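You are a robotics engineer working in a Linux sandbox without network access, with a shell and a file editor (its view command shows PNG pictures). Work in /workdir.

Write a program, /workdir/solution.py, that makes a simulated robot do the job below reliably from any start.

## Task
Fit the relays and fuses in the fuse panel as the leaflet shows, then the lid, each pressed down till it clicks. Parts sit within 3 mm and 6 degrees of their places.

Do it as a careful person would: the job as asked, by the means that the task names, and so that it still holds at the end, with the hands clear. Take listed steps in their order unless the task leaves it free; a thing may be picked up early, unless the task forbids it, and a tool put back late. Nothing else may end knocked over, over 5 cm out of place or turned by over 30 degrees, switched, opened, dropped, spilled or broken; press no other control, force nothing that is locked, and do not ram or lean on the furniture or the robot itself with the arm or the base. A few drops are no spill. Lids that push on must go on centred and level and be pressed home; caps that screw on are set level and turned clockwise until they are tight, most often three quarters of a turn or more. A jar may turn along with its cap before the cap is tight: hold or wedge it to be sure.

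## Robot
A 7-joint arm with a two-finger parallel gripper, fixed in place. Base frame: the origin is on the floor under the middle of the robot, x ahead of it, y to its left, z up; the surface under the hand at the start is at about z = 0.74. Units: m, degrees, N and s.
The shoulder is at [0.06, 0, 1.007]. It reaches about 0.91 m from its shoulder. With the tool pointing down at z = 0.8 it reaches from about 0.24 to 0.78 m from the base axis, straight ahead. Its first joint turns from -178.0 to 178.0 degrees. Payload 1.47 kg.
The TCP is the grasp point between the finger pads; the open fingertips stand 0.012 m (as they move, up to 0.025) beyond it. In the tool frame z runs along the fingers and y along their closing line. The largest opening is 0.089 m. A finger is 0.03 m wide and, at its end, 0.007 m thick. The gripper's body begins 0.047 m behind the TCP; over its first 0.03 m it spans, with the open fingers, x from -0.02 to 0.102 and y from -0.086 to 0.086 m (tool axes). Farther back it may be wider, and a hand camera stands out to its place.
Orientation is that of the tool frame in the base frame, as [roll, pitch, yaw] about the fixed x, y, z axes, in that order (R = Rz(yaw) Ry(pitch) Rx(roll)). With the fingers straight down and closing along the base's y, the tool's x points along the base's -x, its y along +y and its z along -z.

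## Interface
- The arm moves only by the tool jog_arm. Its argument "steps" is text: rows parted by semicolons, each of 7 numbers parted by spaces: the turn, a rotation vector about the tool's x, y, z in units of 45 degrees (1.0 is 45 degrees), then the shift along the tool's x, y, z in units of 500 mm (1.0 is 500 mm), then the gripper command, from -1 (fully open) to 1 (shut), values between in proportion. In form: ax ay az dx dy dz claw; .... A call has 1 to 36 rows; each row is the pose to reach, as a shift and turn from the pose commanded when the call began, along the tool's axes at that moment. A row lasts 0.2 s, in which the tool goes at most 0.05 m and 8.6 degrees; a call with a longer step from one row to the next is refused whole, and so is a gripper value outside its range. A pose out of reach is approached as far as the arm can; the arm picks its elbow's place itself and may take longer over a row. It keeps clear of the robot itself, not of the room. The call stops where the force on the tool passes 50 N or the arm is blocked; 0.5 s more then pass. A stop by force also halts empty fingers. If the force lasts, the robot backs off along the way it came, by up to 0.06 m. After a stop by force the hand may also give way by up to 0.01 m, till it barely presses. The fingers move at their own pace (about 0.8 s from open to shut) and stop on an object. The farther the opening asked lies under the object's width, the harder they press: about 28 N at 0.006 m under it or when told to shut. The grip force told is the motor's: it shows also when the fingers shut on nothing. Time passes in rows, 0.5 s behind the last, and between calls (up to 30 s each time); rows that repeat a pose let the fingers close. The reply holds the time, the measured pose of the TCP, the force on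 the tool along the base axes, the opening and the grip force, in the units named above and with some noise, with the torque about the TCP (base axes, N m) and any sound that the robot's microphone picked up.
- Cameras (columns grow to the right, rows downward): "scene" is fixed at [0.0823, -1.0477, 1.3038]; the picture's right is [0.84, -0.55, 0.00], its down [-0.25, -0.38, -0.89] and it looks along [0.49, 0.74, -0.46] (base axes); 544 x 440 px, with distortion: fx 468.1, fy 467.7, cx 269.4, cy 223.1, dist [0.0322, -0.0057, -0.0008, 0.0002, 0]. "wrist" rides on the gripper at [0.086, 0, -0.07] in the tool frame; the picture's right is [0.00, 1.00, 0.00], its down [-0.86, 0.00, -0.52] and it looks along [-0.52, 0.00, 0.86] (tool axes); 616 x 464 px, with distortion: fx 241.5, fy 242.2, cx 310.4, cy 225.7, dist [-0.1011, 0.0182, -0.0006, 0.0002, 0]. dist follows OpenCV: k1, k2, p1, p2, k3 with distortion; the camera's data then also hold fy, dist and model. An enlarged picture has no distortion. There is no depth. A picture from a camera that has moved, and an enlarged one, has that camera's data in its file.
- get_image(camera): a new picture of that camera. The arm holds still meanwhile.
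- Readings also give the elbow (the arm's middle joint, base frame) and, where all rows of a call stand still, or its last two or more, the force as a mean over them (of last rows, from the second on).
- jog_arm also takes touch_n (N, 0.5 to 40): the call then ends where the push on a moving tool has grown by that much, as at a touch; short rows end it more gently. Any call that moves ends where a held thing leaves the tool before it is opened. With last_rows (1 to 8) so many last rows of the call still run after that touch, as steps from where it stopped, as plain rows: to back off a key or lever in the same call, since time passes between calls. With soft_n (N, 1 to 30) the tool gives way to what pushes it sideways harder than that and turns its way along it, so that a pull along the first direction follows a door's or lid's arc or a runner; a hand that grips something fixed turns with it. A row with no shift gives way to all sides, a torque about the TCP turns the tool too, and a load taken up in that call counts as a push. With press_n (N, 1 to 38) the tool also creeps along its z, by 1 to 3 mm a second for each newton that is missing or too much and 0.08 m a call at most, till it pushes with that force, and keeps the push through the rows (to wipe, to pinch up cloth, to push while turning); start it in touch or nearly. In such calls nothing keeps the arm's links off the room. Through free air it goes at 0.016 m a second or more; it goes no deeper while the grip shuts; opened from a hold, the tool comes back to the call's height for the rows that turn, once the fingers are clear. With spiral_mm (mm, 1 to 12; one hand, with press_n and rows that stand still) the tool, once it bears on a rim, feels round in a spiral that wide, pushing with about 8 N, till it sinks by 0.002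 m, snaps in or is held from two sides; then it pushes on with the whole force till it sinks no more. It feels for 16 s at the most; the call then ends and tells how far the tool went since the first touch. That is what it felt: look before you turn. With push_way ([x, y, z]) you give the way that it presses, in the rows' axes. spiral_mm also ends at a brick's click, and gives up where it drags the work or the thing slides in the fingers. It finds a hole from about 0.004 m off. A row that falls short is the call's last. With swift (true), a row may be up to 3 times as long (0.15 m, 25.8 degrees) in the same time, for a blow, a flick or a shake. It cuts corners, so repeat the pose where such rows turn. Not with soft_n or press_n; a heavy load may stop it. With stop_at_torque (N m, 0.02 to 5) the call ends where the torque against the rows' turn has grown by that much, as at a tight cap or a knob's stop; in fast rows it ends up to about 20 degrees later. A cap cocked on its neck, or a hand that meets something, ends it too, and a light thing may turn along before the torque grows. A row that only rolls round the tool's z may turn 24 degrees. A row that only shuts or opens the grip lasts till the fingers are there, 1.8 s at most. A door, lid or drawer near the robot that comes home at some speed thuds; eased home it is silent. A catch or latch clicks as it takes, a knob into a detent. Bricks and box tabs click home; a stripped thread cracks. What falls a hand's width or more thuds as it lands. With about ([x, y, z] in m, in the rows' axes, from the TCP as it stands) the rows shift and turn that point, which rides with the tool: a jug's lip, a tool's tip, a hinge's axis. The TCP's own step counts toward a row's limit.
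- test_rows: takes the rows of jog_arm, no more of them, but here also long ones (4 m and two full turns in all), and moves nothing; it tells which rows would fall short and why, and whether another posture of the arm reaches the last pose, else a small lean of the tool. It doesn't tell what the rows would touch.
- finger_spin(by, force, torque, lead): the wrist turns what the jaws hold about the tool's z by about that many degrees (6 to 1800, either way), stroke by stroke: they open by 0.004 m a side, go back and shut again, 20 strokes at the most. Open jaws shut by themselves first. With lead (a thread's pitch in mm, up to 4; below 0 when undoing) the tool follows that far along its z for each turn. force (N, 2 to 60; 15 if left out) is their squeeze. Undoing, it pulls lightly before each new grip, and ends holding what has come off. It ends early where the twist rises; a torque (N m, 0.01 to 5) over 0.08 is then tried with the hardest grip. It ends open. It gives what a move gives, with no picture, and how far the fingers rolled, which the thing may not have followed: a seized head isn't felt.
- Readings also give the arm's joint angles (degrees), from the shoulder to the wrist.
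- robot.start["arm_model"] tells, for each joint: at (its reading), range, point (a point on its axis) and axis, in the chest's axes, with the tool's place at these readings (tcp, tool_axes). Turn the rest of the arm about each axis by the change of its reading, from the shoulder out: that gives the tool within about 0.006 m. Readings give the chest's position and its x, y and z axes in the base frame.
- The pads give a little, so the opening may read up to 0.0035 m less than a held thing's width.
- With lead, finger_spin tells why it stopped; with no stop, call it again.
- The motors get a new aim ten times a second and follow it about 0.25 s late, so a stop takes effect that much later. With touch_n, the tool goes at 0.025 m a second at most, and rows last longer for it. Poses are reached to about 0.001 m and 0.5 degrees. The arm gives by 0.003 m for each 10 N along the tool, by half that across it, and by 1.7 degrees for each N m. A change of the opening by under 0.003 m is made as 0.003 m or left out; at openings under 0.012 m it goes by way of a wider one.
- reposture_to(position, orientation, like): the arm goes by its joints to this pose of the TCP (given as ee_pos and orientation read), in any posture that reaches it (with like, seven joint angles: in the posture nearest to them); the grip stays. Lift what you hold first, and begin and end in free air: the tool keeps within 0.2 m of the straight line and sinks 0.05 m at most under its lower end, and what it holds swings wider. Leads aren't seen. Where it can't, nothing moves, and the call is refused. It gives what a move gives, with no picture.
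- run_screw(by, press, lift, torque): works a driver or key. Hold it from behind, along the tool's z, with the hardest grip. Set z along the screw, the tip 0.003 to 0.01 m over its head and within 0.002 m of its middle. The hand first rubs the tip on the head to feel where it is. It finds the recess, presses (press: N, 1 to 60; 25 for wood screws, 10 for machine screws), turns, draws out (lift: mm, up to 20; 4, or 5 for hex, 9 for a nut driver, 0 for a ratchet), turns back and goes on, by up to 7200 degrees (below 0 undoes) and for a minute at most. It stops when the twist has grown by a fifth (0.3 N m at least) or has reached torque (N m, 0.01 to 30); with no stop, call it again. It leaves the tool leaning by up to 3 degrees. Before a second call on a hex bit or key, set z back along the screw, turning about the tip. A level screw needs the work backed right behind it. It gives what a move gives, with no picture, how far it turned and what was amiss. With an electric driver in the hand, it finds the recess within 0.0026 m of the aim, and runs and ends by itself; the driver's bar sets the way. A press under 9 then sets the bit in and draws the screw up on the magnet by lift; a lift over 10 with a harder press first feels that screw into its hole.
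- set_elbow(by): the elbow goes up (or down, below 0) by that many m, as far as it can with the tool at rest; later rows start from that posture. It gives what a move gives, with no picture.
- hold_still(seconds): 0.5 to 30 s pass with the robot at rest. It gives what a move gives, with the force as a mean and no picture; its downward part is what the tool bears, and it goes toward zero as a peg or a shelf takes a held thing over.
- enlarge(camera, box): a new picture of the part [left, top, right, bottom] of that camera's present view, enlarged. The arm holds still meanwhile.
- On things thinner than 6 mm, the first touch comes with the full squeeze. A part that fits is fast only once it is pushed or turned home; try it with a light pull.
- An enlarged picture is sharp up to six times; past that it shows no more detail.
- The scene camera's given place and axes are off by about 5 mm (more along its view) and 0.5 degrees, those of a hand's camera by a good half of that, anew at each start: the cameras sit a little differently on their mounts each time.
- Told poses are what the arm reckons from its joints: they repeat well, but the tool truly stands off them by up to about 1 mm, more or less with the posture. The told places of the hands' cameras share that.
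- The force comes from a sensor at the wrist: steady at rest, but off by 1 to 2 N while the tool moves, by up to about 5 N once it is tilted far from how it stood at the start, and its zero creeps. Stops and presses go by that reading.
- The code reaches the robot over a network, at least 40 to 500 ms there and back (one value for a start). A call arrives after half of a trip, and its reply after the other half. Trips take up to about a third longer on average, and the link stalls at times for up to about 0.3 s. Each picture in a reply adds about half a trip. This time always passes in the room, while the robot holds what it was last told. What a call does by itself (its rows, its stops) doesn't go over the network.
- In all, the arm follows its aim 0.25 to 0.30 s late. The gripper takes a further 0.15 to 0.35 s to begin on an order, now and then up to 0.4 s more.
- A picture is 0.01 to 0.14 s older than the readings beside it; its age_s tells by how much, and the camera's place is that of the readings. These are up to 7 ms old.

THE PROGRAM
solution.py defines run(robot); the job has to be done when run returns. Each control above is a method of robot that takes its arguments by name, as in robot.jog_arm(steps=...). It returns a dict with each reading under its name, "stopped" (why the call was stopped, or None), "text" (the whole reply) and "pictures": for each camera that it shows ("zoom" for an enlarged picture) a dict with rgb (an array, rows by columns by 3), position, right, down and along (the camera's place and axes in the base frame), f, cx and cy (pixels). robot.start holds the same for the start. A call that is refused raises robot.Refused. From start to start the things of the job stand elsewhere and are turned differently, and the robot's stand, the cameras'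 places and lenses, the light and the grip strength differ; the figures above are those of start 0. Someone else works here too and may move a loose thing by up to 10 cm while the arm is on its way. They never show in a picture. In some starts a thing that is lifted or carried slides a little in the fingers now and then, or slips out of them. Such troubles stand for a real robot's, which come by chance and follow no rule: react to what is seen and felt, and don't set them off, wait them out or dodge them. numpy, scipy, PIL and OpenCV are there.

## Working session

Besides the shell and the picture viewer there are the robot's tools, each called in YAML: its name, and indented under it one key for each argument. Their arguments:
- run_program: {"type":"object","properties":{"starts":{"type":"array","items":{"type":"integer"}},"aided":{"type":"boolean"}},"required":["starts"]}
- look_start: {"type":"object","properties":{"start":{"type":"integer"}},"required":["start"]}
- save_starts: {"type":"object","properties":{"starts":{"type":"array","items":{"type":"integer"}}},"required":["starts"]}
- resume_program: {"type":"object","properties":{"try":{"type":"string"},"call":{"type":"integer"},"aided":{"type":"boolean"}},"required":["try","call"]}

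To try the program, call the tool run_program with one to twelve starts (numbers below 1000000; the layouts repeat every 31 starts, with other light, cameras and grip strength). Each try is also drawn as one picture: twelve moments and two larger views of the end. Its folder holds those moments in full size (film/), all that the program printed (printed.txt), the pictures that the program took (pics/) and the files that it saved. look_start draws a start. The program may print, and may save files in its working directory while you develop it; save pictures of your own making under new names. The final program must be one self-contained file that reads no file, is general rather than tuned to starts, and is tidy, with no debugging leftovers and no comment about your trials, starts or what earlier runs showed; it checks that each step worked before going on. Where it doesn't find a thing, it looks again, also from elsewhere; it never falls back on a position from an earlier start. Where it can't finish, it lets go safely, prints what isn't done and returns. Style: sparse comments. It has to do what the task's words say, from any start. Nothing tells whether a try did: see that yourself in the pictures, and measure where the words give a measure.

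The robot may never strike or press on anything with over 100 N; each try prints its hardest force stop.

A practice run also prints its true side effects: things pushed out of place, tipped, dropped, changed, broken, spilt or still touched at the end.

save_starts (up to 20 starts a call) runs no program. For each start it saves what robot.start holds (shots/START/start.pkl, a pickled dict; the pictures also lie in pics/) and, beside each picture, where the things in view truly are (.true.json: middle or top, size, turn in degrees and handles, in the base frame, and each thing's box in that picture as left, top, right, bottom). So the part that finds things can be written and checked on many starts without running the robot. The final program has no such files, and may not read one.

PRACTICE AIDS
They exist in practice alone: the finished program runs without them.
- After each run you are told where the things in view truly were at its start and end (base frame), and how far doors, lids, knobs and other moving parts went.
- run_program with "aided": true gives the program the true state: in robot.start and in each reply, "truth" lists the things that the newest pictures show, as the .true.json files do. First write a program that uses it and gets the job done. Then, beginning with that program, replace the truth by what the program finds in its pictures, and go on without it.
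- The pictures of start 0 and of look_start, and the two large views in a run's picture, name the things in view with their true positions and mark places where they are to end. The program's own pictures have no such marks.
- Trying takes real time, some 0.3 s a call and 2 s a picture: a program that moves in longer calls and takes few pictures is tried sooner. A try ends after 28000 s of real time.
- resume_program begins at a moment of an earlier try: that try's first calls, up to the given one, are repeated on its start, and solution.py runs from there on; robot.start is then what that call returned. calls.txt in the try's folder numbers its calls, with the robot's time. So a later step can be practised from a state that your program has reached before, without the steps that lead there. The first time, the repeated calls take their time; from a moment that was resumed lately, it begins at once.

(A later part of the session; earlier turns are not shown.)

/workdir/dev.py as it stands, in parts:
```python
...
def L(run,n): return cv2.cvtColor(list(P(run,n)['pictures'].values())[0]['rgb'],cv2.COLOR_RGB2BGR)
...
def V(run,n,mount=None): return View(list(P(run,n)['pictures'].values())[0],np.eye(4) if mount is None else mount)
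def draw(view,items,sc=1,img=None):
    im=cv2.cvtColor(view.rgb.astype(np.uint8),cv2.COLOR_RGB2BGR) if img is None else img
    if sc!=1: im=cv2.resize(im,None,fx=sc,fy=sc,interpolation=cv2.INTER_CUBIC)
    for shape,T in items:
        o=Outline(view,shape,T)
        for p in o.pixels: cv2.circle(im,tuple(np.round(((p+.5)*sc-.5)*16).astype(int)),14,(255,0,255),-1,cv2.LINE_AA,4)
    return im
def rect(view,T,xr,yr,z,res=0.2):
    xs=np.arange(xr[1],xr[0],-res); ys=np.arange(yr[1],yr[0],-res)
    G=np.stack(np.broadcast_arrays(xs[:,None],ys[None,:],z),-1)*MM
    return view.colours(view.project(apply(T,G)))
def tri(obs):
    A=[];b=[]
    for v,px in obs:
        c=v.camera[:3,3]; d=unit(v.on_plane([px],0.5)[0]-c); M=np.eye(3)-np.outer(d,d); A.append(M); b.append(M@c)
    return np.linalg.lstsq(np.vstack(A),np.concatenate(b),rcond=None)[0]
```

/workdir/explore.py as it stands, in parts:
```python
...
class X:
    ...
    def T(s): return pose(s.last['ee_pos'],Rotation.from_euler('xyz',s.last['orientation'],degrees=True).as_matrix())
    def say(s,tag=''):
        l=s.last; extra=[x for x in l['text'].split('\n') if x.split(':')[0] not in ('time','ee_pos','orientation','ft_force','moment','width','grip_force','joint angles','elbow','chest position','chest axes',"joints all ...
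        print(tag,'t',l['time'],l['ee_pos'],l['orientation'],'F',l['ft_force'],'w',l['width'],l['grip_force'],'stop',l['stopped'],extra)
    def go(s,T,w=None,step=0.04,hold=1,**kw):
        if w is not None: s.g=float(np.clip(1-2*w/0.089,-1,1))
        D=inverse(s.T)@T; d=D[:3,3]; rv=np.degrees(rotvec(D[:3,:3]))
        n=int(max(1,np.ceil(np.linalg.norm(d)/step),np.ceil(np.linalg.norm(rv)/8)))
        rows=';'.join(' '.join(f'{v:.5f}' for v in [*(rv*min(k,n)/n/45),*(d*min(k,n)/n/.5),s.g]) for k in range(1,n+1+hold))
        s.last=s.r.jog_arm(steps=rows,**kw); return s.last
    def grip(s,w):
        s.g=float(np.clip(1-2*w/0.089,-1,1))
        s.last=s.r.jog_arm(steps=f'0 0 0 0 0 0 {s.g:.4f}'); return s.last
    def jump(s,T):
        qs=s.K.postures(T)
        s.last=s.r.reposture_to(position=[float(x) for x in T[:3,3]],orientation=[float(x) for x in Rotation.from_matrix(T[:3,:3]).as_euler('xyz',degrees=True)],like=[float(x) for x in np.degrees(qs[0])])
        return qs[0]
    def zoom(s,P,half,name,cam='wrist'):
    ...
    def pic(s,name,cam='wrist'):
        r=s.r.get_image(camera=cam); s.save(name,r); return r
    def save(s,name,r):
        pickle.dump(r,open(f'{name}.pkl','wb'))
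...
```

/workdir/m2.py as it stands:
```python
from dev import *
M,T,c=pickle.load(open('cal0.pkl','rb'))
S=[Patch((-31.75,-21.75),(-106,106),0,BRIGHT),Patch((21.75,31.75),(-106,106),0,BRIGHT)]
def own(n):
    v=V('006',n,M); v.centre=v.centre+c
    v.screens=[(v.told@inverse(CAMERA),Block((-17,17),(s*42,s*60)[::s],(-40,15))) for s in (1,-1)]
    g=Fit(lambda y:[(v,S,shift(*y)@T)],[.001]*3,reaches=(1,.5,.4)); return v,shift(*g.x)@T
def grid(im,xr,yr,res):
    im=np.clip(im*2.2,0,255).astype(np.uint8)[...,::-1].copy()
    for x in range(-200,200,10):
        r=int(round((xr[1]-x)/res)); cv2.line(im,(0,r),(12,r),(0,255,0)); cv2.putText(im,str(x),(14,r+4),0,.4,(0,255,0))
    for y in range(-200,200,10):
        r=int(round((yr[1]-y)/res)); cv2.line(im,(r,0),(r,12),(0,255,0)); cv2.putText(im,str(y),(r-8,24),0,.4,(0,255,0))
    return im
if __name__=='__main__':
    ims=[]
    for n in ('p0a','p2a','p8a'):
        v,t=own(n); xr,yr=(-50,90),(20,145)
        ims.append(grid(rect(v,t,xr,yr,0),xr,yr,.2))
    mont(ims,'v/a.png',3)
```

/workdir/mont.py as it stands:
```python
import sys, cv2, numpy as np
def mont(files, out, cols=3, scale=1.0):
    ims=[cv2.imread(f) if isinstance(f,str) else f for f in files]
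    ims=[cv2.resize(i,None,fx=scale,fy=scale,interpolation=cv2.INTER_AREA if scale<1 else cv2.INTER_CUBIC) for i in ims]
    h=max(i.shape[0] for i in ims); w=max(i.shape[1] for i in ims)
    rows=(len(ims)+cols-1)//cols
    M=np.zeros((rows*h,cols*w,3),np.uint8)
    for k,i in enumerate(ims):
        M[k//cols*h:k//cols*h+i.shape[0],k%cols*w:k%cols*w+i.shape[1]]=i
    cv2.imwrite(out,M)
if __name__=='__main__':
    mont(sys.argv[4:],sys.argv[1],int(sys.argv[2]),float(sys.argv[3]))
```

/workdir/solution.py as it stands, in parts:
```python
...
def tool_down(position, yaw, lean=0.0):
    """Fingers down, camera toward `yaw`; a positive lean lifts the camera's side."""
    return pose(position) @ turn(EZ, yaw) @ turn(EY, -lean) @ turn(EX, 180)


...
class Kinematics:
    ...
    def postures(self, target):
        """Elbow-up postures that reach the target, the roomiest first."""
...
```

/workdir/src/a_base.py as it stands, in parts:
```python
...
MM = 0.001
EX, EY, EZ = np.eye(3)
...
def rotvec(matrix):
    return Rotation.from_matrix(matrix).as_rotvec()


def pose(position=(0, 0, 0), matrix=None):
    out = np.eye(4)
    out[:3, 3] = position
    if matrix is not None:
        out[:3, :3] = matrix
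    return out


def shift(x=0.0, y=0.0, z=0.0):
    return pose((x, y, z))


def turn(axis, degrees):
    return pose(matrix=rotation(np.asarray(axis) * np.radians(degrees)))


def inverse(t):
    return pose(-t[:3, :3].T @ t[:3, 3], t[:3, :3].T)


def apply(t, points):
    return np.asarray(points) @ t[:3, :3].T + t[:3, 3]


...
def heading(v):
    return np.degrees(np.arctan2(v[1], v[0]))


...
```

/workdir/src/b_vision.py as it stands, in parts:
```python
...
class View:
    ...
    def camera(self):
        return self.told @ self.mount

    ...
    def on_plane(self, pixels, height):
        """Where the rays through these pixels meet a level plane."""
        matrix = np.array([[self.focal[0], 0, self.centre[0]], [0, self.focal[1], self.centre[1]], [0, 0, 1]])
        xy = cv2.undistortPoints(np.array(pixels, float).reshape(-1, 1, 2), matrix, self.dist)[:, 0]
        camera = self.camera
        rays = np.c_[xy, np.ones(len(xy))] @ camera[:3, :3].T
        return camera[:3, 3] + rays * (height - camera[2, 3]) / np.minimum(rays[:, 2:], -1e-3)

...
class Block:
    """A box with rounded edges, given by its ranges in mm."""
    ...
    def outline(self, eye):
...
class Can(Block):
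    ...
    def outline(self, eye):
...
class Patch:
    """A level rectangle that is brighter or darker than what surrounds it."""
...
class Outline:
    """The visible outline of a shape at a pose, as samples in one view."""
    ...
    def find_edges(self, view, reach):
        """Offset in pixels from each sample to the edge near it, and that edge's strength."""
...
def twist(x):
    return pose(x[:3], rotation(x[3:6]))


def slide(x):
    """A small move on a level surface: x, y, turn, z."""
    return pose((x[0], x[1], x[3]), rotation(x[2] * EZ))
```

View /workdir/v/a.png

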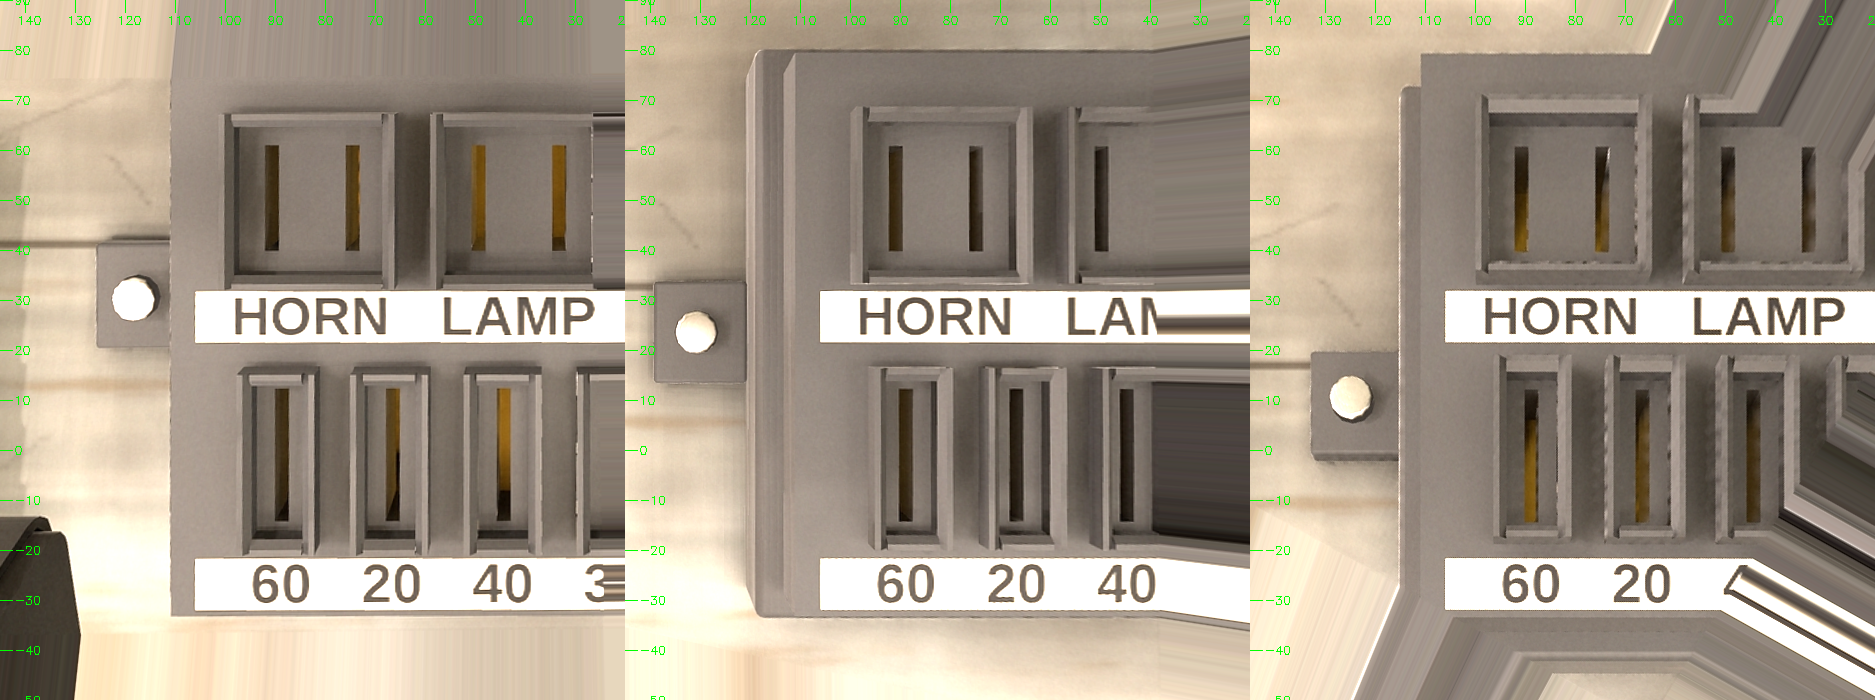

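```bash
cd /workdir; cat > m3.py <<'E'
from m2 import *
np.set_printoptions(precision=2,suppress=True,linewidth=200)
vs=[own(n) for n in 'p0 p0a p0b p1 p2 p2a p2b p3 p4 p4a p4b p5 p6 p7 p8 p8a p8b p9'.split()]
def free(vs,x,y,z,w,l,tint,sp=.001,reaches=(1.5,1,.5,.4),zs=.001):
    S=[Patch((-l/2,l/2),(-w/2,w/2),0,tint)]
    f=Fit(lambda p:[(v,S,t@shift(x*MM+p[0],y*MM+p[1],z*MM+p[2])@np.diag([1+p[3],1+p[4],1,1])) for v,t in vs],[sp,sp,zs,.05,.1],reaches)
    p=f.x; return np.array([x+p[0]*1e3,y+p[1]*1e3,z+p[2]*1e3,l*(1+p[3]),w*(1+p[4]),f.support])
if __name__=='__main__':
    for k in range(9): print('F',free(vs,-1,88.8-22.2*k,0,2.8,26.4,DARK))
    for k in range(5):
        for s in (8,-8): print('R',free(vs,50.3,82.6-41.3*k+s,0,2.8,21,DARK))
    print('deck',free(vs,23.2,0,0,222,112.5,EITHER))
    print('base',free(vs,23.2,0,-12,227,118,EITHER,zs=.005))
E
time OPENBLAS_NUM_THREADS=1 python3 m3.py
python3 - <<'E'
from m2 import *
ims=[]
v,t=own('p2'); ims.append(grid(rect(v,t,(-60,110),(60,150),-12),(-60,110),(60,150),.2))
v,t=own('p4'); ims.append(grid(rect(v,t,(-60,110),(-150,-60),-12),(-60,110),(-150,-60),.2))
v=V('006','fr0',M); ims.append(grid(rect(v,T,(-60,110),(140,340),-22,.25),(-60,110),(140,340),.25)//2)
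mont(ims,'v/a.png',3,.7)
E
```

```text
F [-0.99 88.78 -0.34 26.58  2.72  0.95]
F [-0.98 66.56 -0.38 26.59  2.71  0.91]
F [-0.99 44.33 -0.32 26.54  2.71  0.86]
F [-0.98 22.05 -0.26 26.53  2.65  0.87]
F [-0.99 -0.13 -0.27 26.51  2.67  0.91]
F [ -1.   -22.31  -0.32  26.53   2.62   0.86]
F [ -1.   -44.4   -0.16  26.5    2.61   0.82]
F [ -1.   -66.68  -0.34  26.55   2.64   0.77]
F [ -0.98 -88.8   -0.21  26.45   2.65   0.8 ]
R [50.45 90.77 -0.4  21.03  2.68  0.98]
R [50.45 74.64 -0.44 21.04  2.69  0.98]
R [50.42 49.39 -0.45 21.05  2.7   0.92]
R [50.45 33.18 -0.38 21.05  2.67  0.92]
R [50.44  7.91 -0.44 21.06  2.74  0.95]
R [50.44 -8.22 -0.46 21.06  2.67  0.95]
R [ 50.42 -33.46  -0.52  21.06   2.66   0.92]
R [ 50.43 -49.59  -0.57  21.04   2.68   0.91]
R [ 50.41 -74.88  -0.67  21.01   2.68   0.98]
R [ 50.36 -91.12  -0.83  20.97   2.68   0.99]
deck [ 23.9    0.07  -0.36 111.65 221.87   0.88]
base [ 23.62  -0.55 -12.73 119.75 228.31   0.4 ]
real	0m1.357s
user	0m1.275s
sys	0m0.056s
```

View /workdir/v/a.png

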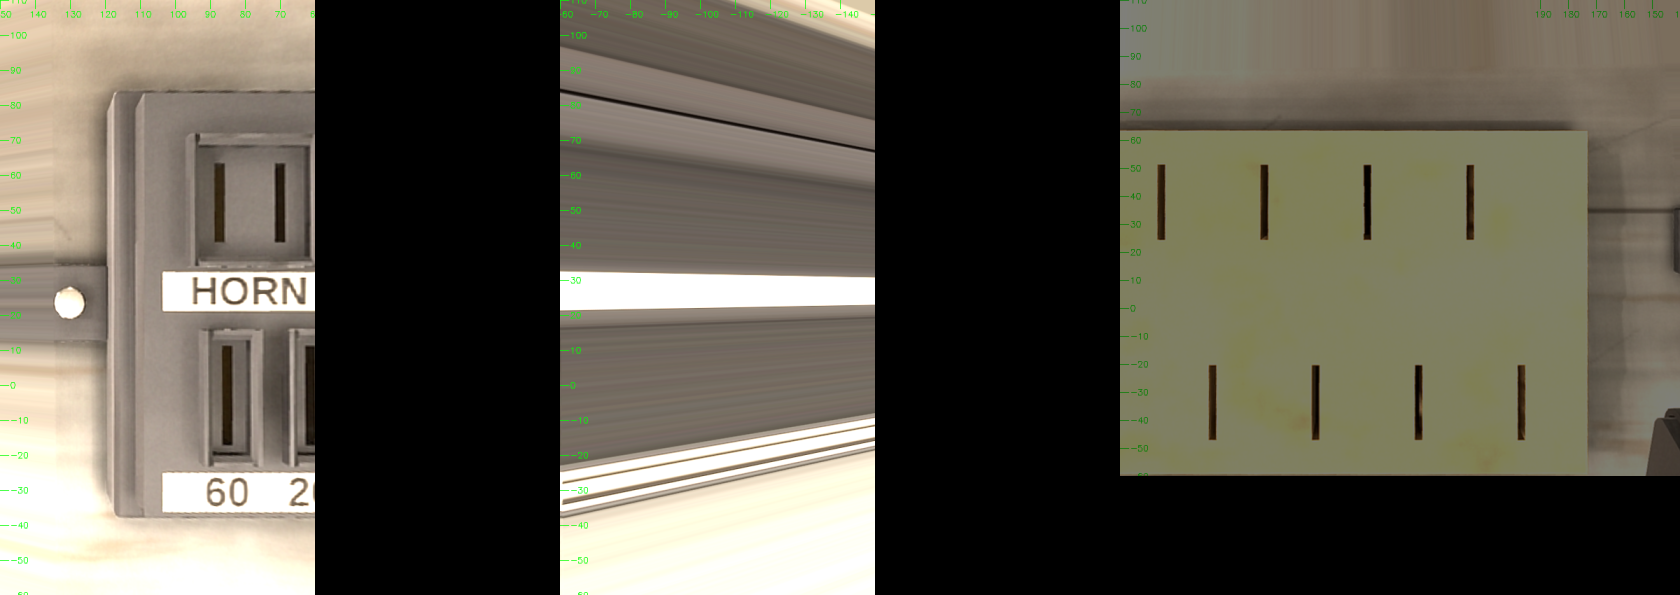

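```bash
cd /workdir; export OPENBLAS_NUM_THREADS=1; sed -i '1i import os; os.environ["OPENBLAS_NUM_THREADS"]="1"' dev.py; cat > m4.py <<'E'
from dev import *
np.set_printoptions(precision=2,suppress=True,linewidth=200)
def scr(v): v.screens=[(v.told@inverse(CAMERA),Block((-17,17),(s*42,s*60)[::s],(-40,15))) for s in (1,-1)]; return v
M0,T0,c=pickle.load(open('cal0.pkl','rb'))
views=[scr(V('006',n)) for n in 'p0 p0a p0b p1 p2 p2a p2b p3 p4 p4a p4b p5 p6 p7 p8 p8a p8b p9'.split()]
for k in (1.0,0.996,0.992):
    S=[Patch((-31.8*k,-21.7*k),(-106*k,106*k),0,BRIGHT),Patch((21.7*k,31.8*k),(-106*k,106*k),0,BRIGHT)]
    def scene(x):
        for v in views: v.mount=M0@twist(x[:6])
        return [(v,S,T0@slide(x[6:10])) for v in views]
    f=Fit(scene,[.004]*3+[.01]*3+[.005,.005,.03,.005],reaches=(2,1.5,1,.6,.4))
    M=M0@twist(f.x[:6]); T=T0@slide(f.x[6:]); print(k,M[:3,3]*1e3,np.degrees(rotvec(M[:3,:3])),T[:3,3]*1e3,f.support,np.median(abs(f.misses)).round(3))
    ob=lambda *a: [(scr(V('006',n,M)),px) for n,px in a]
    print(' rack corners', tri(ob(('fr0',(528,535-462)),('fr1',(1053-616,871-462))))*1e3, tri(ob(('fr0',(504,857-462)),('fr1',(755-616,868-462))))*1e3)
    pickle.dump((M,T),open(f'cal{k}.pkl','wb'))
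    # parts with free scale
    for nm,c,yaw in (('pu',(0.366,-0.405),-31),('wh',(0.424,-0.305),-81)):
        vs=[V('006',f'{nm}{j}',M) for j in range(3)]
        B=[Block((-14,14),(-14,14),(-14,14),radius=1.2)]
        best=None
        for d in (-.005,.005):
            t=pose((*c,0.754))@turn(EZ,yaw)@shift(d)
            g=Fit(lambda p:[(v,B,t@slide(p)@np.diag([1+p[4],1+p[5],1+p[6],1])) for v in vs],[.002,.002,.05,.002,.05,.05,.05],reaches=(3,2,1.5,1,.5,.4))
            if best is None or g.support>best[0]: best=(g.support,(t@slide(g.x))[:3,3]*1e3,28*(1+g.x[4:]))
        print(' ',nm,best)
E
python3 m4.py
```

```text
1.0 [ 2.69  2.63 -3.5 ] [-0.24 -0.04 -0.5 ] [ 579.88 -101.8   776.3 ] 0.9694601089687837 0.086
 rack corners [643.96  72.37 757.58] [522.76  72.14 756.64]
  pu (np.float64(0.8816047600003114), array([ 358.43, -402.76,  755.49]), array([27.21, 27.99, 28.72]))
  wh (np.float64(0.6421838655238554), array([ 420.95, -301.05,  755.18]), array([27.43, 28.41, 27.84]))
0.996 [ 2.67  2.68 -2.63] [-0.22 -0.04 -0.52] [ 580.   -101.66  776.24] 0.970045140428829 0.086
 rack corners [643.83  72.63 757.45] [523.02  72.37 756.55]
  pu (np.float64(0.8817097166648563), array([ 358.46, -402.78,  755.48]), array([27.1 , 27.86, 28.64]))
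  wh (np.float64(0.6335685680839992), array([ 420.96, -301.08,  755.16]), array([27.35, 28.26, 27.84]))
0.992 [ 2.65  2.72 -1.75] [-0.2  -0.03 -0.55] [ 580.12 -101.53  776.18] 0.9700395226283791 0.086
 rack corners [643.7   72.88 757.31] [523.28  72.59 756.45]
  pu (np.float64(0.8816826162272333), array([ 358.49, -402.79,  755.46]), array([26.98, 27.74, 28.55]))
  wh (np.float64(0.6319256990473151), array([ 420.96, -301.09,  755.14]), array([27.23, 28.14, 27.74]))
```

```bash
cd /workdir; cat > src/c_things.py <<'E'


# ------------------------------------------------------------------ things
# A part's frame: origin under its body, z up, x along its slots.

TINTS = {"yellow": (0.5, 0.3, -0.8), "orange": (0.7, -0.1, -0.6), "red": (0.8, -0.4, -0.4),
         "green": (-0.6, 0.8, -0.2), "blue": (-0.6, -0.2, 0.8), "purple": (0.0, -0.8, 0.5),
         "black": DARK, "white": EITHER, "flasher": EITHER}
FUSES = ("yellow", "orange", "red", "green", "blue")
FUSE_BLADE, RELAY_BLADE = 12.0, 11.0


def blades(xs, ys, width, length):
    return [Block((x - width / 2, x + width / 2), (y - 0.5, y + 0.5), (-length, 0), radius=0.3, trim=1.3, step=1.0)
            for x in xs for y in ys]


def part_shape(kind):
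    tint = np.array(TINTS[kind])
    if kind in FUSES:
        return [Block((-13.5, 13.5), (-4, 4), (0, 20), tint, 0.8), Block((-14.5, 14.5), (-4.5, 4.5), (19, 22), tint, 0.6),
                *blades((-8, 8), (0,), 8, FUSE_BLADE)]
    pins = blades((-6, 6), (-8, 8), 6.3, RELAY_BLADE)
    if kind == "flasher":
        return [Block((-14, 14), (-14, 14), (0, 5), DARK, 0.8), Can(13, (5, 32), 2.0), *pins]
    return [Block((-14, 14), (-14, 14), (0, 27), tint, 1.2), *pins]


SHAPES = {kind: part_shape(kind) for kind in TINTS}
E
cat > m5.py <<'E'
from dev import *
np.set_printoptions(precision=2,suppress=True,linewidth=200)
M,T=pickle.load(open('cal0.996.pkl','rb'))
def resid(vs,shape,Ts):
    acc={}
    for v,t in zip(vs,Ts):
        o=Outline(v,shape,t); off,st=o.find_edges(v,.7*o.scale)
        eye=apply(inverse(t),v.camera[:3,3])
        for i,s in enumerate(shape):
            p,tn,n=s.outline(eye)
            for k in np.where((o.owner==i)&(st>4))[0]:
                j=np.argmin(((p-o.points[k])**2).sum(1)); ax=np.argmax(abs(n[j]))
                if abs(n[j][ax])>.8: acc.setdefault((i,'xyz'[ax]+'-+'[int(n[j][ax]>0)]),[]).append(off[k]/o.scale)
    return '  '.join(f'{k[0]}{k[1]} {np.median(a):.2f}({len(a)})' for k,a in sorted(acc.items()) if len(a)>3)
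if __name__=='__main__':
  ims=[]
  for nm,kind,c,yaw,z,n in (('pu','purple',(0.366,-0.405),-31,.755,3),('wh','white',(0.424,-0.305),-81,.755,3),('ye','yellow',(0.422,-0.079),-36,.7455,3),('fl','flasher',(0.564,-0.617),-115,.755,1)):
    vs=[V('006',f'{nm}{j}',M) for j in range(n)]; S=SHAPES[kind]; best=None
    for a in (0,90,180,270):
        t=pose((*c,z))@turn(EZ,yaw+a); L_=turn(EX,90)@shift(0,0,{'ye':-.005,'fl':-.0105}.get(nm,-.008))
        g=Fit(lambda p:[(v,S,t@twist(p)@L_) for v in vs],[.002,.002,.001,.02,.005,.05],reaches=(4,3,2,1.5,1,.5,.4))
        if best is None or g.support>best[0]: best=(g.support,a,t@twist(g.x)@L_,g.x)
    print(nm,best[0],best[1],best[3][:3]*1e3,np.degrees(best[3][3:]))
    Ts=[shift(*Fit(lambda p:[(v,S,shift(*p)@best[2])],[.0005,.0005,.00005],reaches=(1,.5,.4)).x)@best[2] for v in vs]
    print('  ',resid(vs,S,Ts))
    ims.append(draw(vs[-1],[(S,Ts[-1])])[60:420,120:500])
  mont(ims,'v/a.png',4)
E
python3 m5.py
```

```text
pu 0.856280405165735 270 [ 1.96 -2.1   0.9 ] [-0.05 -0.12 -0.63]
   0x+ 0.01(48)  0x- -0.13(48)  0z+ 0.01(68)  0z- -0.03(55)  1x+ -0.14(8)  1x- -0.02(8)  1z- 0.11(6)  2x+ 0.12(24)  2x- 0.16(22)  2z- 0.16(9)  3x+ -0.08(8)  3x- 0.01(16)  3z- 0.12(6)  4x+ 0.03(24)  4x- 0.14(23)  4z- 0.16(9)
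wh 0.6496493442472852 270 [2.45 1.12 0.37] [-0.16 -0.04 -0.4 ]
   0x+ 0.06(65)  0x- 0.10(48)  0z+ 0.05(68)  0z- 0.13(55)  1x+ 0.02(16)  1x- 0.03(8)  2x+ 0.09(23)  2x- 0.14(21)  2z- 0.35(9)  3x+ 0.06(8)  3x- -0.04(9)  3z- 0.30(6)  4x+ 0.13(23)  4x- 0.11(24)  4z- 0.35(9)
ye 0.598797926004881 270 [ 1.69 -0.54  1.3 ] [-1.29  0.03 -0.86]
   0x+ 0.64(32)  0x- 0.64(36)  0z- 0.07(47)  1z+ 0.02(62)  2x+ -0.03(27)  2x- 0.05(27)  2z+ 0.02(5)  2z- 0.72(15)  3x+ 0.10(27)  3x- -0.04(27)  3z+ -0.02(5)  3z- 0.78(15)
fl 0.8193254003035778 90 [-2.63 -3.63  1.39] [ 2.14 -0.06  0.8 ]
   0z+ 0.74(16)  0z- -0.02(18)  1x+ 0.06(15)  1x- -0.06(15)  1z+ 0.08(17)  2x+ -0.13(8)  3x+ 0.06(8)  3x- 0.08(8)  4x- -0.10(8)  5x+ 0.08(8)  5x- 0.16(8)
```

View /workdir/v/a.png

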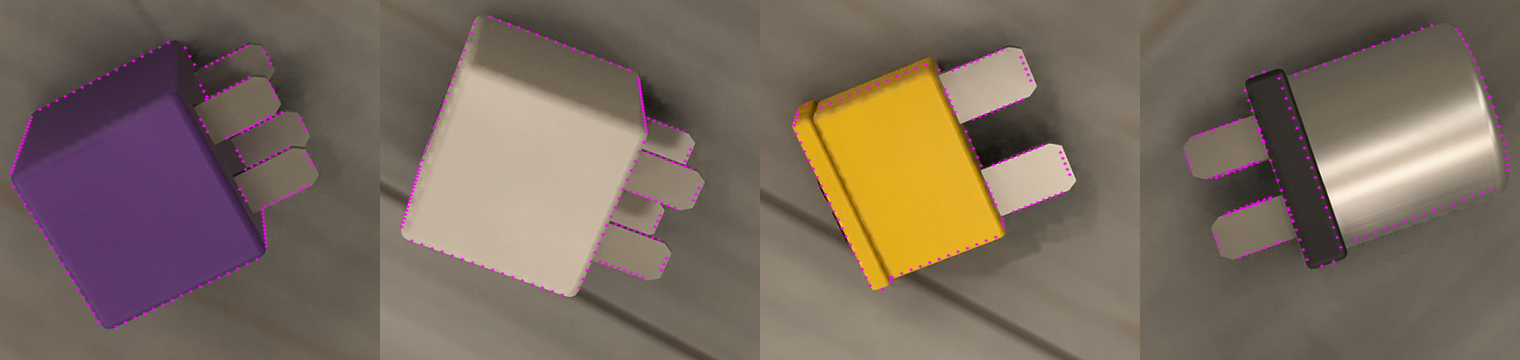

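```bash
cd /workdir; cat > m6.py <<'E'
from m5 import *
from m3 import free
def scr(v): v.screens=[(v.told@inverse(CAMERA),Block((-17,17),(s*42,s*60)[::s],(-40,15))) for s in (1,-1)]; return v
vs=[scr(V('006',f'fr{j}',M)) for j in range(3)]
for v in vs: print(v.on_plane([(528,73)],.757))
t0=pose((0.5834,0.1685,0.757))@turn(EZ,-0.1)
S=[Patch((-60.5,60.5),(-96,96),0,EITHER)]
slots=[(-35.5,-73+36.5*k) for k in range(5)]+[(35.5,-54.75+36.5*k) for k in range(4)]
SS=[Patch((x-13.2,x+13.2),(y-1.3,y+1.3),0,DARK) for x,y in slots]
f=Fit(lambda p:[(v,SS,t0@slide(p)) for v in vs],[.003,.003,.02,.002],reaches=(4,3,2,1,.5)); t0=t0@slide(f.x); print(t0[:3,3],heading(t0[:3,0]),f.support,'in panel',(inverse(T)@t0)[:3,3]*1e3,heading(T[:3,0]))
vt=[(v,t0) for v in vs]
for x,y in slots: print(free(vt,x,y,0,2.7,26.4,DARK))
print(free(vt,0,0,0,192,121,EITHER,reaches=(4,3,2,1,.5)))
vs=[scr(V('006',f'rr{j}',M)) for j in range(3)]
c=vs[0].on_plane([(1309-1232,662-462),(1844-1232,667-462),(1834-1232,755-462),(1316-1232,750-462),(1561-1232,710-462),(1590-1232,710-462),(1342-1232,707-462),(1372-1232,707-462),(1779-1232,712-462)],.755); print(c*1e3)
t0=pose(c[4:6].mean(0))@turn(EZ,heading(c[0]-c[1])-90)
slots=[(0,60*k+s) for k in range(-2,3) for s in (-8,8)]
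SS=[Patch((x-10.5,x+10.5),(y-1.3,y+1.3),0,DARK) for x,y in slots]
f=Fit(lambda p:[(v,SS,t0@slide(p)) for v in vs],[.003,.003,.02,.002],reaches=(4,3,2,1,.5)); t0=t0@slide(f.x); print(t0[:3,3],heading(t0[:3,0]),f.support,'in panel',(inverse(T)@t0)[:3,3]*1e3)
vt=[(v,t0) for v in vs]
for x,y in slots[::3]: print(free(vt,x,y,0,2.7,21,DARK))
print(free(vt,0,0,0,290,50,EITHER,reaches=(4,3,2,1,.5)))
vs=[scr(V('006',f'lid{j}',M)) for j in range(3)]
t0=pose((.708,-.523,.74))@turn(EZ,-114+90)
S=[Block((-59.5,59.5),(-113.5,113.5),(0,60),step=3),Block((-7,7),(-30,30),(60,74),DARK,1.5)]
f=Fit(lambda p:[(v,S,t0@slide(p)) for v in vs],[.003,.003,.02,.002],reaches=(4,3,2,1,.5)); t0=t0@slide(f.x); print(t0[:3,3],heading(t0[:3,0]),f.support,f.shares)
print(resid(vs,S,[t0]*3))
mont([draw(v,[(S,t0)]) for v in vs],'v/a.png',3)
E
python3 m6.py
```

```text
[[0.64 0.07 0.76]]
[[0.66 0.21 0.76]]
[[0.51 0.1  0.76]]
[0.58 0.17 0.76] -0.28630852712257704 0.7790110455161865 in panel [  2.87 270.09 -19.21] -0.2569024157060844
[-35.12 -72.37   0.78  26.38   2.68   1.  ]
[-35.13 -36.21   0.84  26.4    2.68   1.  ]
[-35.12  -0.06   0.9   26.39   2.67   1.  ]
[-35.09  36.1    0.92  26.4    2.66   1.  ]
[-34.93  72.03   1.31  26.34   2.67   1.  ]
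[ 35.29 -54.26   0.48  26.42   2.67   1.  ]
[ 35.26 -18.06   0.57  26.43   2.69   0.92]
[35.3  18.09  0.69 26.4   2.68  1.  ]
[35.28 54.27  0.7  26.46  2.68  1.  ]
[ -0.03   0.    -0.14 121.15 191.93   0.98]
[[ 552.26 -274.55  755.  ]
 [ 551.57 -567.71  755.  ]
 [ 501.09 -568.96  755.  ]
 [ 501.71 -273.8   755.  ]
 [ 526.23 -413.27  755.  ]
 [ 526.35 -429.48  755.  ]
 [ 527.03 -290.68  755.  ]
 [ 527.16 -307.5   755.  ]
 [ 526.   -535.    755.  ]]
[ 0.53 -0.42  0.76] -0.21451043186424346 0.792910249350006 in panel [ -51.52 -319.53  -18.38]
[  -0.03 -128.78   -0.74   20.98    2.67    1.  ]
[ -0.15 -52.73  -1.13  20.97   2.64   1.  ]
[-0.1  52.1  -0.81 20.99  2.68  1.  ]
[ -0.06 128.7   -0.7   21.01   2.67   1.  ]
[ -0.11   0.13  -1.03  50.56 292.51   0.99]
[ 0.7  -0.53  0.74] -23.851123780926585 0.6740233318610137 {np.int64(0): (np.float64(402.3365524444963), np.int64(634)), np.int64(1): (np.float64(221.13502952694137), np.int64(291))}
0x+ -0.43(155)  0x- -0.03(216)  0y+ -0.08(82)  0y- -0.04(87)  1x+ -0.02(114)  1x- -0.29(121)  1y+ -0.16(21)  1y- 0.33(28)
```

View /workdir/v/a.png

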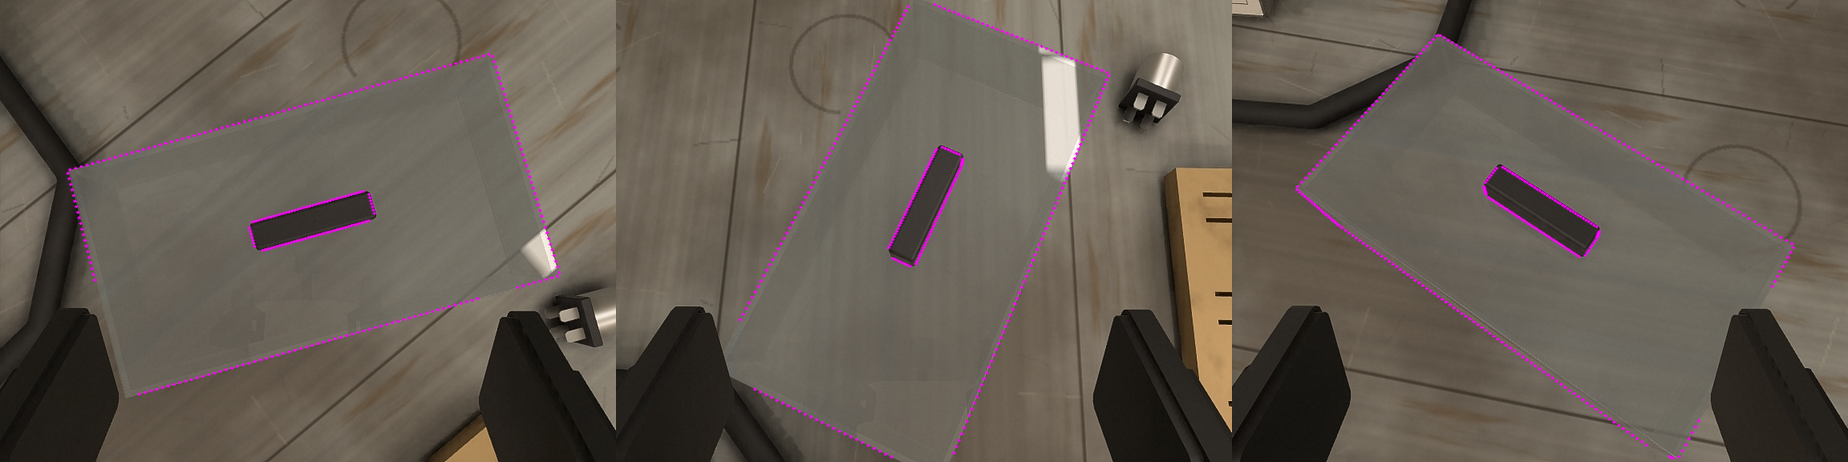

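```bash
cd /workdir
sed -i 's/Block((-13.5, 13.5), (-4, 4), (0, 20), tint, 0.8)/Block((-14, 14), (-4, 4), (0, 20), tint, 0.8)/; s/FUSE_BLADE, RELAY_BLADE = 12.0/FUSE_BLADE, RELAY_BLADE = 12.6/; s/(-14, 14), (0, 5), DARK, 0.8), Can(13, (5, 32)/(-14, 14), (0, 6), DARK, 0.8), Can(13, (6, 32)/' src/c_things.py
cat src/[a-c]_*.py explore.py > solution.py; cat >> solution.py <<'E'
def run(robot):
    x=X(robot)
    x.jump(tool_down((0.47,0.0,0.86),0))
    for w,lean,z in [(0,0,.775),(0.029,0,.775),(0.045,0,.775),(0.07,0,.775),(0.029,-25,.78),(0.029,25,.78),(0.029,-12,.78)]:
        x.go(tool_down((0.47,0.0,z+.005),0,lean),w); x.grip(w)
        x.go(tool_down((0.47,0.0,z-.03),0,lean),step=0.002,touch_n=3,hold=0); x.say(f'touch {w} {lean}')
        x.last=robot.hold_still(seconds=.5); x.say()
    # pick
    part=pose((0.422,-0.079,0.7445))@turn(EZ,-36+270)@turn(EX,90)@shift(0,0,-.0047)
    x.go(tool_down((0.47,0.0,.84),0),0.045)
    yaw=-36+180; lean=-25; up=part[:3,2]
    corner=part[:3,3]+up*0.025; corner[2]=0.7405
    G=tool_down(corner,yaw,lean)@shift(-.015,0,-.0235)
    x.jump(shift(0,0,.08)@G); x.zoom(part[:3,3],0.05,'pre'); 
    x.go(shift(0,0,.008)@G); x.go(shift(0,0,-.004)@G,step=0.002,touch_n=3,hold=0); x.say('touch')
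    x.go(shift(0,0,.0012)@x.T); x.say(); x.zoom(part[:3,3],0.04,'down'); x.grip(0.02); x.say('grip'); x.zoom(part[:3,3],0.04,'held0')
    H=inverse(x.T)@part
    x.go(shift(0,0,.1)@G); x.say('lift'); x.zoom((x.T@H)[:3,3],0.04,'held1')
    rack=pose((0.5833,0.1682,0.756))@turn(EZ,-0.28); slot=rack@shift(-.035,.072)
    for s in (slot,slot@turn(EZ,180)):
        T=s@inverse(H); print(T[:3,2],T[:3,0],x.K.postures(T))
        if T[1,2]<0: break
    x.jump(shift(0,0,.1)@T); x.say(); x.go(shift(0,0,.02)@T); x.say(); x.zoom(slot[:3,3]+[0,0,.015],0.045,'hover'); x.pic('hoverw'); x.zoom(slot[:3,3]+[0,0.05,.05],0.2,'sc','scene')
    x.save('H',(H,T))
E
```

```text
(no output)
```

run_program:
  starts: [0]
  aided: true

```text
start 0: the program crashed; ended at 59 s after 41 calls; force stops 0; side effects: fb fuse7 is still touched; picture: runs/007_start0/film.png
truly, at the start (base frame, m): blue sixty amp fuse middle [0.715, -0.103, 0.744], turned -80.0 degrees; yellow twenty amp fuse middle [0.501, -0.2, 0.744], turned -100.0 degrees; orange forty amp fuse middle [0.739, 0.018, 0.744], turned -123.0 degrees; green thirty amp fuse middle [0.7, 0.084, 0.744], turned -114.0 degrees; yellow twenty amp fuse middle [0.469, 0.1, 0.744], turned 17.0 degrees; red fifty amp fuse middle [0.734, 0.307, 0.744], turned 115.0 degrees; green thirty amp fuse middle [0.391, 0.213, 0.744], turned -75.0 degrees; yellow twenty amp fuse middle [0.422, -0.079, 0.744], turned -36.0 degrees; orange forty amp fuse middle [0.73, -0.039, 0.744], turned -11.0 degrees; black relay middle [0.441, -0.176, 0.754], turned -94.0 degrees; white relay middle [0.424, -0.305, 0.754], turned -81.0 degrees; black relay middle [0.412, -0.567, 0.754], turned -133.0 degrees; purple relay middle [0.366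, -0.405, 0.754], turned -31.0 degrees; flasher relay middle [0.564, -0.617, 0.754], turned -115.0 degrees; panel lid middle [0.708, -0.523, 0.777], turned -114.0 degrees
truly, at the end (base frame, m): blue sixty amp fuse middle [0.715, -0.103, 0.744], turned -80.0 degrees; yellow twenty amp fuse middle [0.501, -0.2, 0.744], turned -100.0 degrees; orange forty amp fuse middle [0.739, 0.018, 0.744], turned -123.0 degrees; green thirty amp fuse middle [0.7, 0.084, 0.744], turned -114.0 degrees; yellow twenty amp fuse middle [0.469, 0.1, 0.744], turned 17.0 degrees; red fifty amp fuse middle [0.734, 0.307, 0.744], turned 115.0 degrees; green thirty amp fuse middle [0.391, 0.213, 0.744], turned -75.0 degrees; yellow twenty amp fuse middle [0.424, -0.079, 0.843], turned 159.0 degrees; orange forty amp fuse middle [0.73, -0.039, 0.744], turned -11.0 degrees; black relay middle [0.441, -0.176, 0.754], turned -94.0 degrees; white relay middle [0.424, -0.305, 0.754], turned -81.0 degrees; black relay middle [0.412, -0.567, 0.754], turned -133.0 degrees; purple relay middle [0.366, -0.405, 0.754], turned -31.0 degrees; flasher relay middle [0.564, -0.617, 0.754], turned -115.0 degrees; panel lid middle [0.708, -0.523, 0.777], turned -114.0 degrees
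nged by as much as was asked; the commanded pose now lies on the row's line, as far along as the tool got ["stopped in row 11: the force on the tool changed by as much as was asked; the commanded pose now lies on the row's line, as far along as the tool got"]
 t 47.0 [0.4696, 0.0003, 0.7681] [-179.9, 11.8, 0.0] F [-0.2, 0.3, 0.3] w 0.0289 0.1 stop None ['mean force: [-0.17, 0.28, 0.43]']
touch t 54.8 [0.4083, -0.0693, 0.7679] [-179.9, 24.8, 143.9] F [-0.3, 0.1, 1.1] w 0.0449 0.0 stop stopped in row 6: the force on the tool changed by as much as was asked; the commanded pose now lies on the row's line, as far along as the tool got ["stopped in row 6: the force on the tool changed by as much as was asked; the commanded pose now lies on the row's line, as far along as the tool got"]
 t 55.8 [0.4083, -0.0691, 0.7691] [-179.8, 24.8, 143.9] F [0.2, 0.1, -0.2] w 0.0449 0.0 stop None []
grip t 57.4 [0.4084, -0.0691, 0.7695] [-179.9, 24.9, 143.9] F [0.5, 0.3, 1.0] w 0.0289 22.7 stop None ['mean force: [0.35, 0.35, 0.45]']
lift t 59.1 [0.4079, -0.0699, 0.8684] [179.8, 25.1, 144.2] F [0.4, 0.2, -0.5] w 0.0289 22.6 stop None []
[-0.00195249 -0.90704392 -0.42103148] [-0.00364063 -0.42102305  0.90704263] [array([ 0.86784325,  1.37261612, -0.15639028,  0.66494336, -0.61485466,
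        1.9558828 ,  2.36971921])]
Traceback (most recent call last):
  File "solution.py", line 516, in run
    x.jump(shift(0,0,.1)@T); x.say(); x.go(shift(0,0,.02)@T); x.say(); x.zoom(slot[:3,3]+[0,0,.015],0.045,'hover'); x.pic('hoverw'); x.zoom(slot[:3,3]+[0,0.05,.05],0.2,'sc','scene')
    ~~~~~~^^^^^^^^^^^^^^^^^
  File "solution.py", line 476, in jump
    s.last=s.r.reposture_to(position=[float(x) for x in T[:3,3]],orientation=[float(x) for x in Rotation.from_matrix(T[:3,:3]).as_euler('xyz',degrees=True)],like=[float(x) for x in np.degrees(qs[0])])
           ~~~~~~~~~~~~~~~~^^^^^^^^^^^^^^^^^^^^^^^^^^^^^^^^^^^^^^^^^^^^^^^^^^^^^^^^^^^^^^^^^^^^^^^^^^^^^^^^^^^^^^^^^^^^^^^^^^^^^^^^^^^^^^^^^^^^^^^^^^^^^^^^^^^^^^^^^^^^^^^^^^^^^^^^^^^^^^^^^^^^^^^^^^^^^
Refused: it found no way there; nothing moved
```

```bash
cd /workdir; cut -c1-125 runs/007_start0/printed.txt | head -14; cat runs/007_start0/calls.txt | tr '\n' ';' ; python3 -c "
from dev import *
mont([L('007',k) for k in 'down held0 held1'.split()],'v/a.png',3,.8)"
```

```text
touch 0 0 t 8.6 [0.4708, -0.0002, 0.7649] [-179.9, -0.1, -0.1] F [0.0, 0.0, 0.6] w 0.0 22.8 stop stopped in row 10: the force
 t 9.7 [0.4707, -0.0001, 0.7649] [-179.9, -0.2, -0.1] F [0.0, 0.0, 0.3] w 0.0 22.6 stop None ['mean force: [0.02, -0.03, 0.33
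touch 0.029 0 t 14.1 [0.4701, 0.0002, 0.7655] [179.7, 0.1, -0.1] F [0.1, 0.1, 0.6] w 0.0289 0.0 stop stopped in row 9: the fo
 t 15.2 [0.47, 0.0003, 0.7655] [179.7, 0.1, -0.1] F [0.1, 0.2, 0.4] w 0.0289 0.0 stop None ['mean force: [0.13, 0.14, 0.42]']
touch 0.045 0 t 20.2 [0.47, -0.0004, 0.764] [-179.8, 0.1, 0.2] F [-0.3, 0.4, 0.9] w 0.0449 0.1 stop stopped in row 10: the fo
 t 21.3 [0.47, -0.0004, 0.7641] [-179.8, 0.1, 0.2] F [-0.4, 0.3, 0.7] w 0.0449 0.0 stop None ['mean force: [-0.33, 0.29, 0.75
touch 0.07 0 t 26.3 [0.4697, 0.0001, 0.7593] [179.8, 0.2, 0.2] F [-0.4, -0.1, 0.8] w 0.07 0.1 stop stopped in row 13: the for
 t 27.4 [0.4698, 0.0002, 0.7593] [179.8, 0.2, 0.2] F [-0.3, 0.1, 0.6] w 0.07 0.1 stop None ['mean force: [-0.42, 0.0, 0.62]']
touch 0.029 -25 t 32.5 [0.47, -0.0003, 0.7696] [180.0, 24.9, -0.2] F [-0.6, 0.2, 0.8] w 0.0289 0.0 stop stopped in row 10: th
 t 33.6 [0.47, -0.0002, 0.7696] [180.0, 24.8, -0.2] F [-0.3, 0.4, 0.4] w 0.0289 0.1 stop None ['mean force: [-0.4, 0.35, 0.49
touch 0.029 25 t 39.3 [0.4701, -0.0002, 0.769] [180.0, -24.8, 0.2] F [0.0, 0.0, 0.5] w 0.0289 0.2 stop stopped in row 10: the
 t 40.4 [0.4701, -0.0002, 0.769] [180.0, -24.9, 0.2] F [0.2, 0.0, 0.2] w 0.0289 0.0 stop None ['mean force: [0.14, 0.03, 0.22
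touch 0.029 -12 t 45.9 [0.4696, 0.0003, 0.7681] [-179.9, 11.8, 0.0] F [-0.2, 0.2, 0.8] w 0.0289 0.0 stop stopped in row 11: t
 t 47.0 [0.4696, 0.0003, 0.7681] [-179.9, 11.8, 0.0] F [-0.2, 0.3, 0.3] w 0.0289 0.1 stop None ['mean force: [-0.17, 0.28, 0.
1 3.4 s reposture_to;2 5.2 s jog_arm;3 6.0 s jog_arm;4 8.6 s jog_arm;5 9.7 s hold_still;6 10.7 s jog_arm;7 11.6 s jog_arm;8 14.1 s jog_arm;9 15.2 s hold_still;10 16.7 s jog_arm;11 17.6 s jog_arm;12 20.2 s jog_arm;13 21.3 s hold_still;14 22.3 s jog_arm;15 23.1 s jog_arm;16 26.3 s jog_arm;17 27.4 s hold_still;18 29.0 s jog_arm;19 29.9 s jog_arm;20 32.5 s jog_arm;21 33.6 s hold_still;22 35.8 s jog_arm;23 36.7 s jog_arm;24 39.3 s jog_arm;25 40.4 s hold_still;26 42.2 s jog_arm;27 43.1 s jog_arm;28 45.9 s jog_arm;29 47.0 s hold_still;30 48.3 s jog_arm;31 51.5 s reposture_to;32 51.5 s enlarge;33 52.9 s jog_arm;34 54.8 s jog_arm;35 55.8 s jog_arm;36 55.9 s enlarge;37 57.4 s jog_arm;38 57.5 s enlarge;39 59.1 s jog_arm;40 59.2 s enlarge;
```

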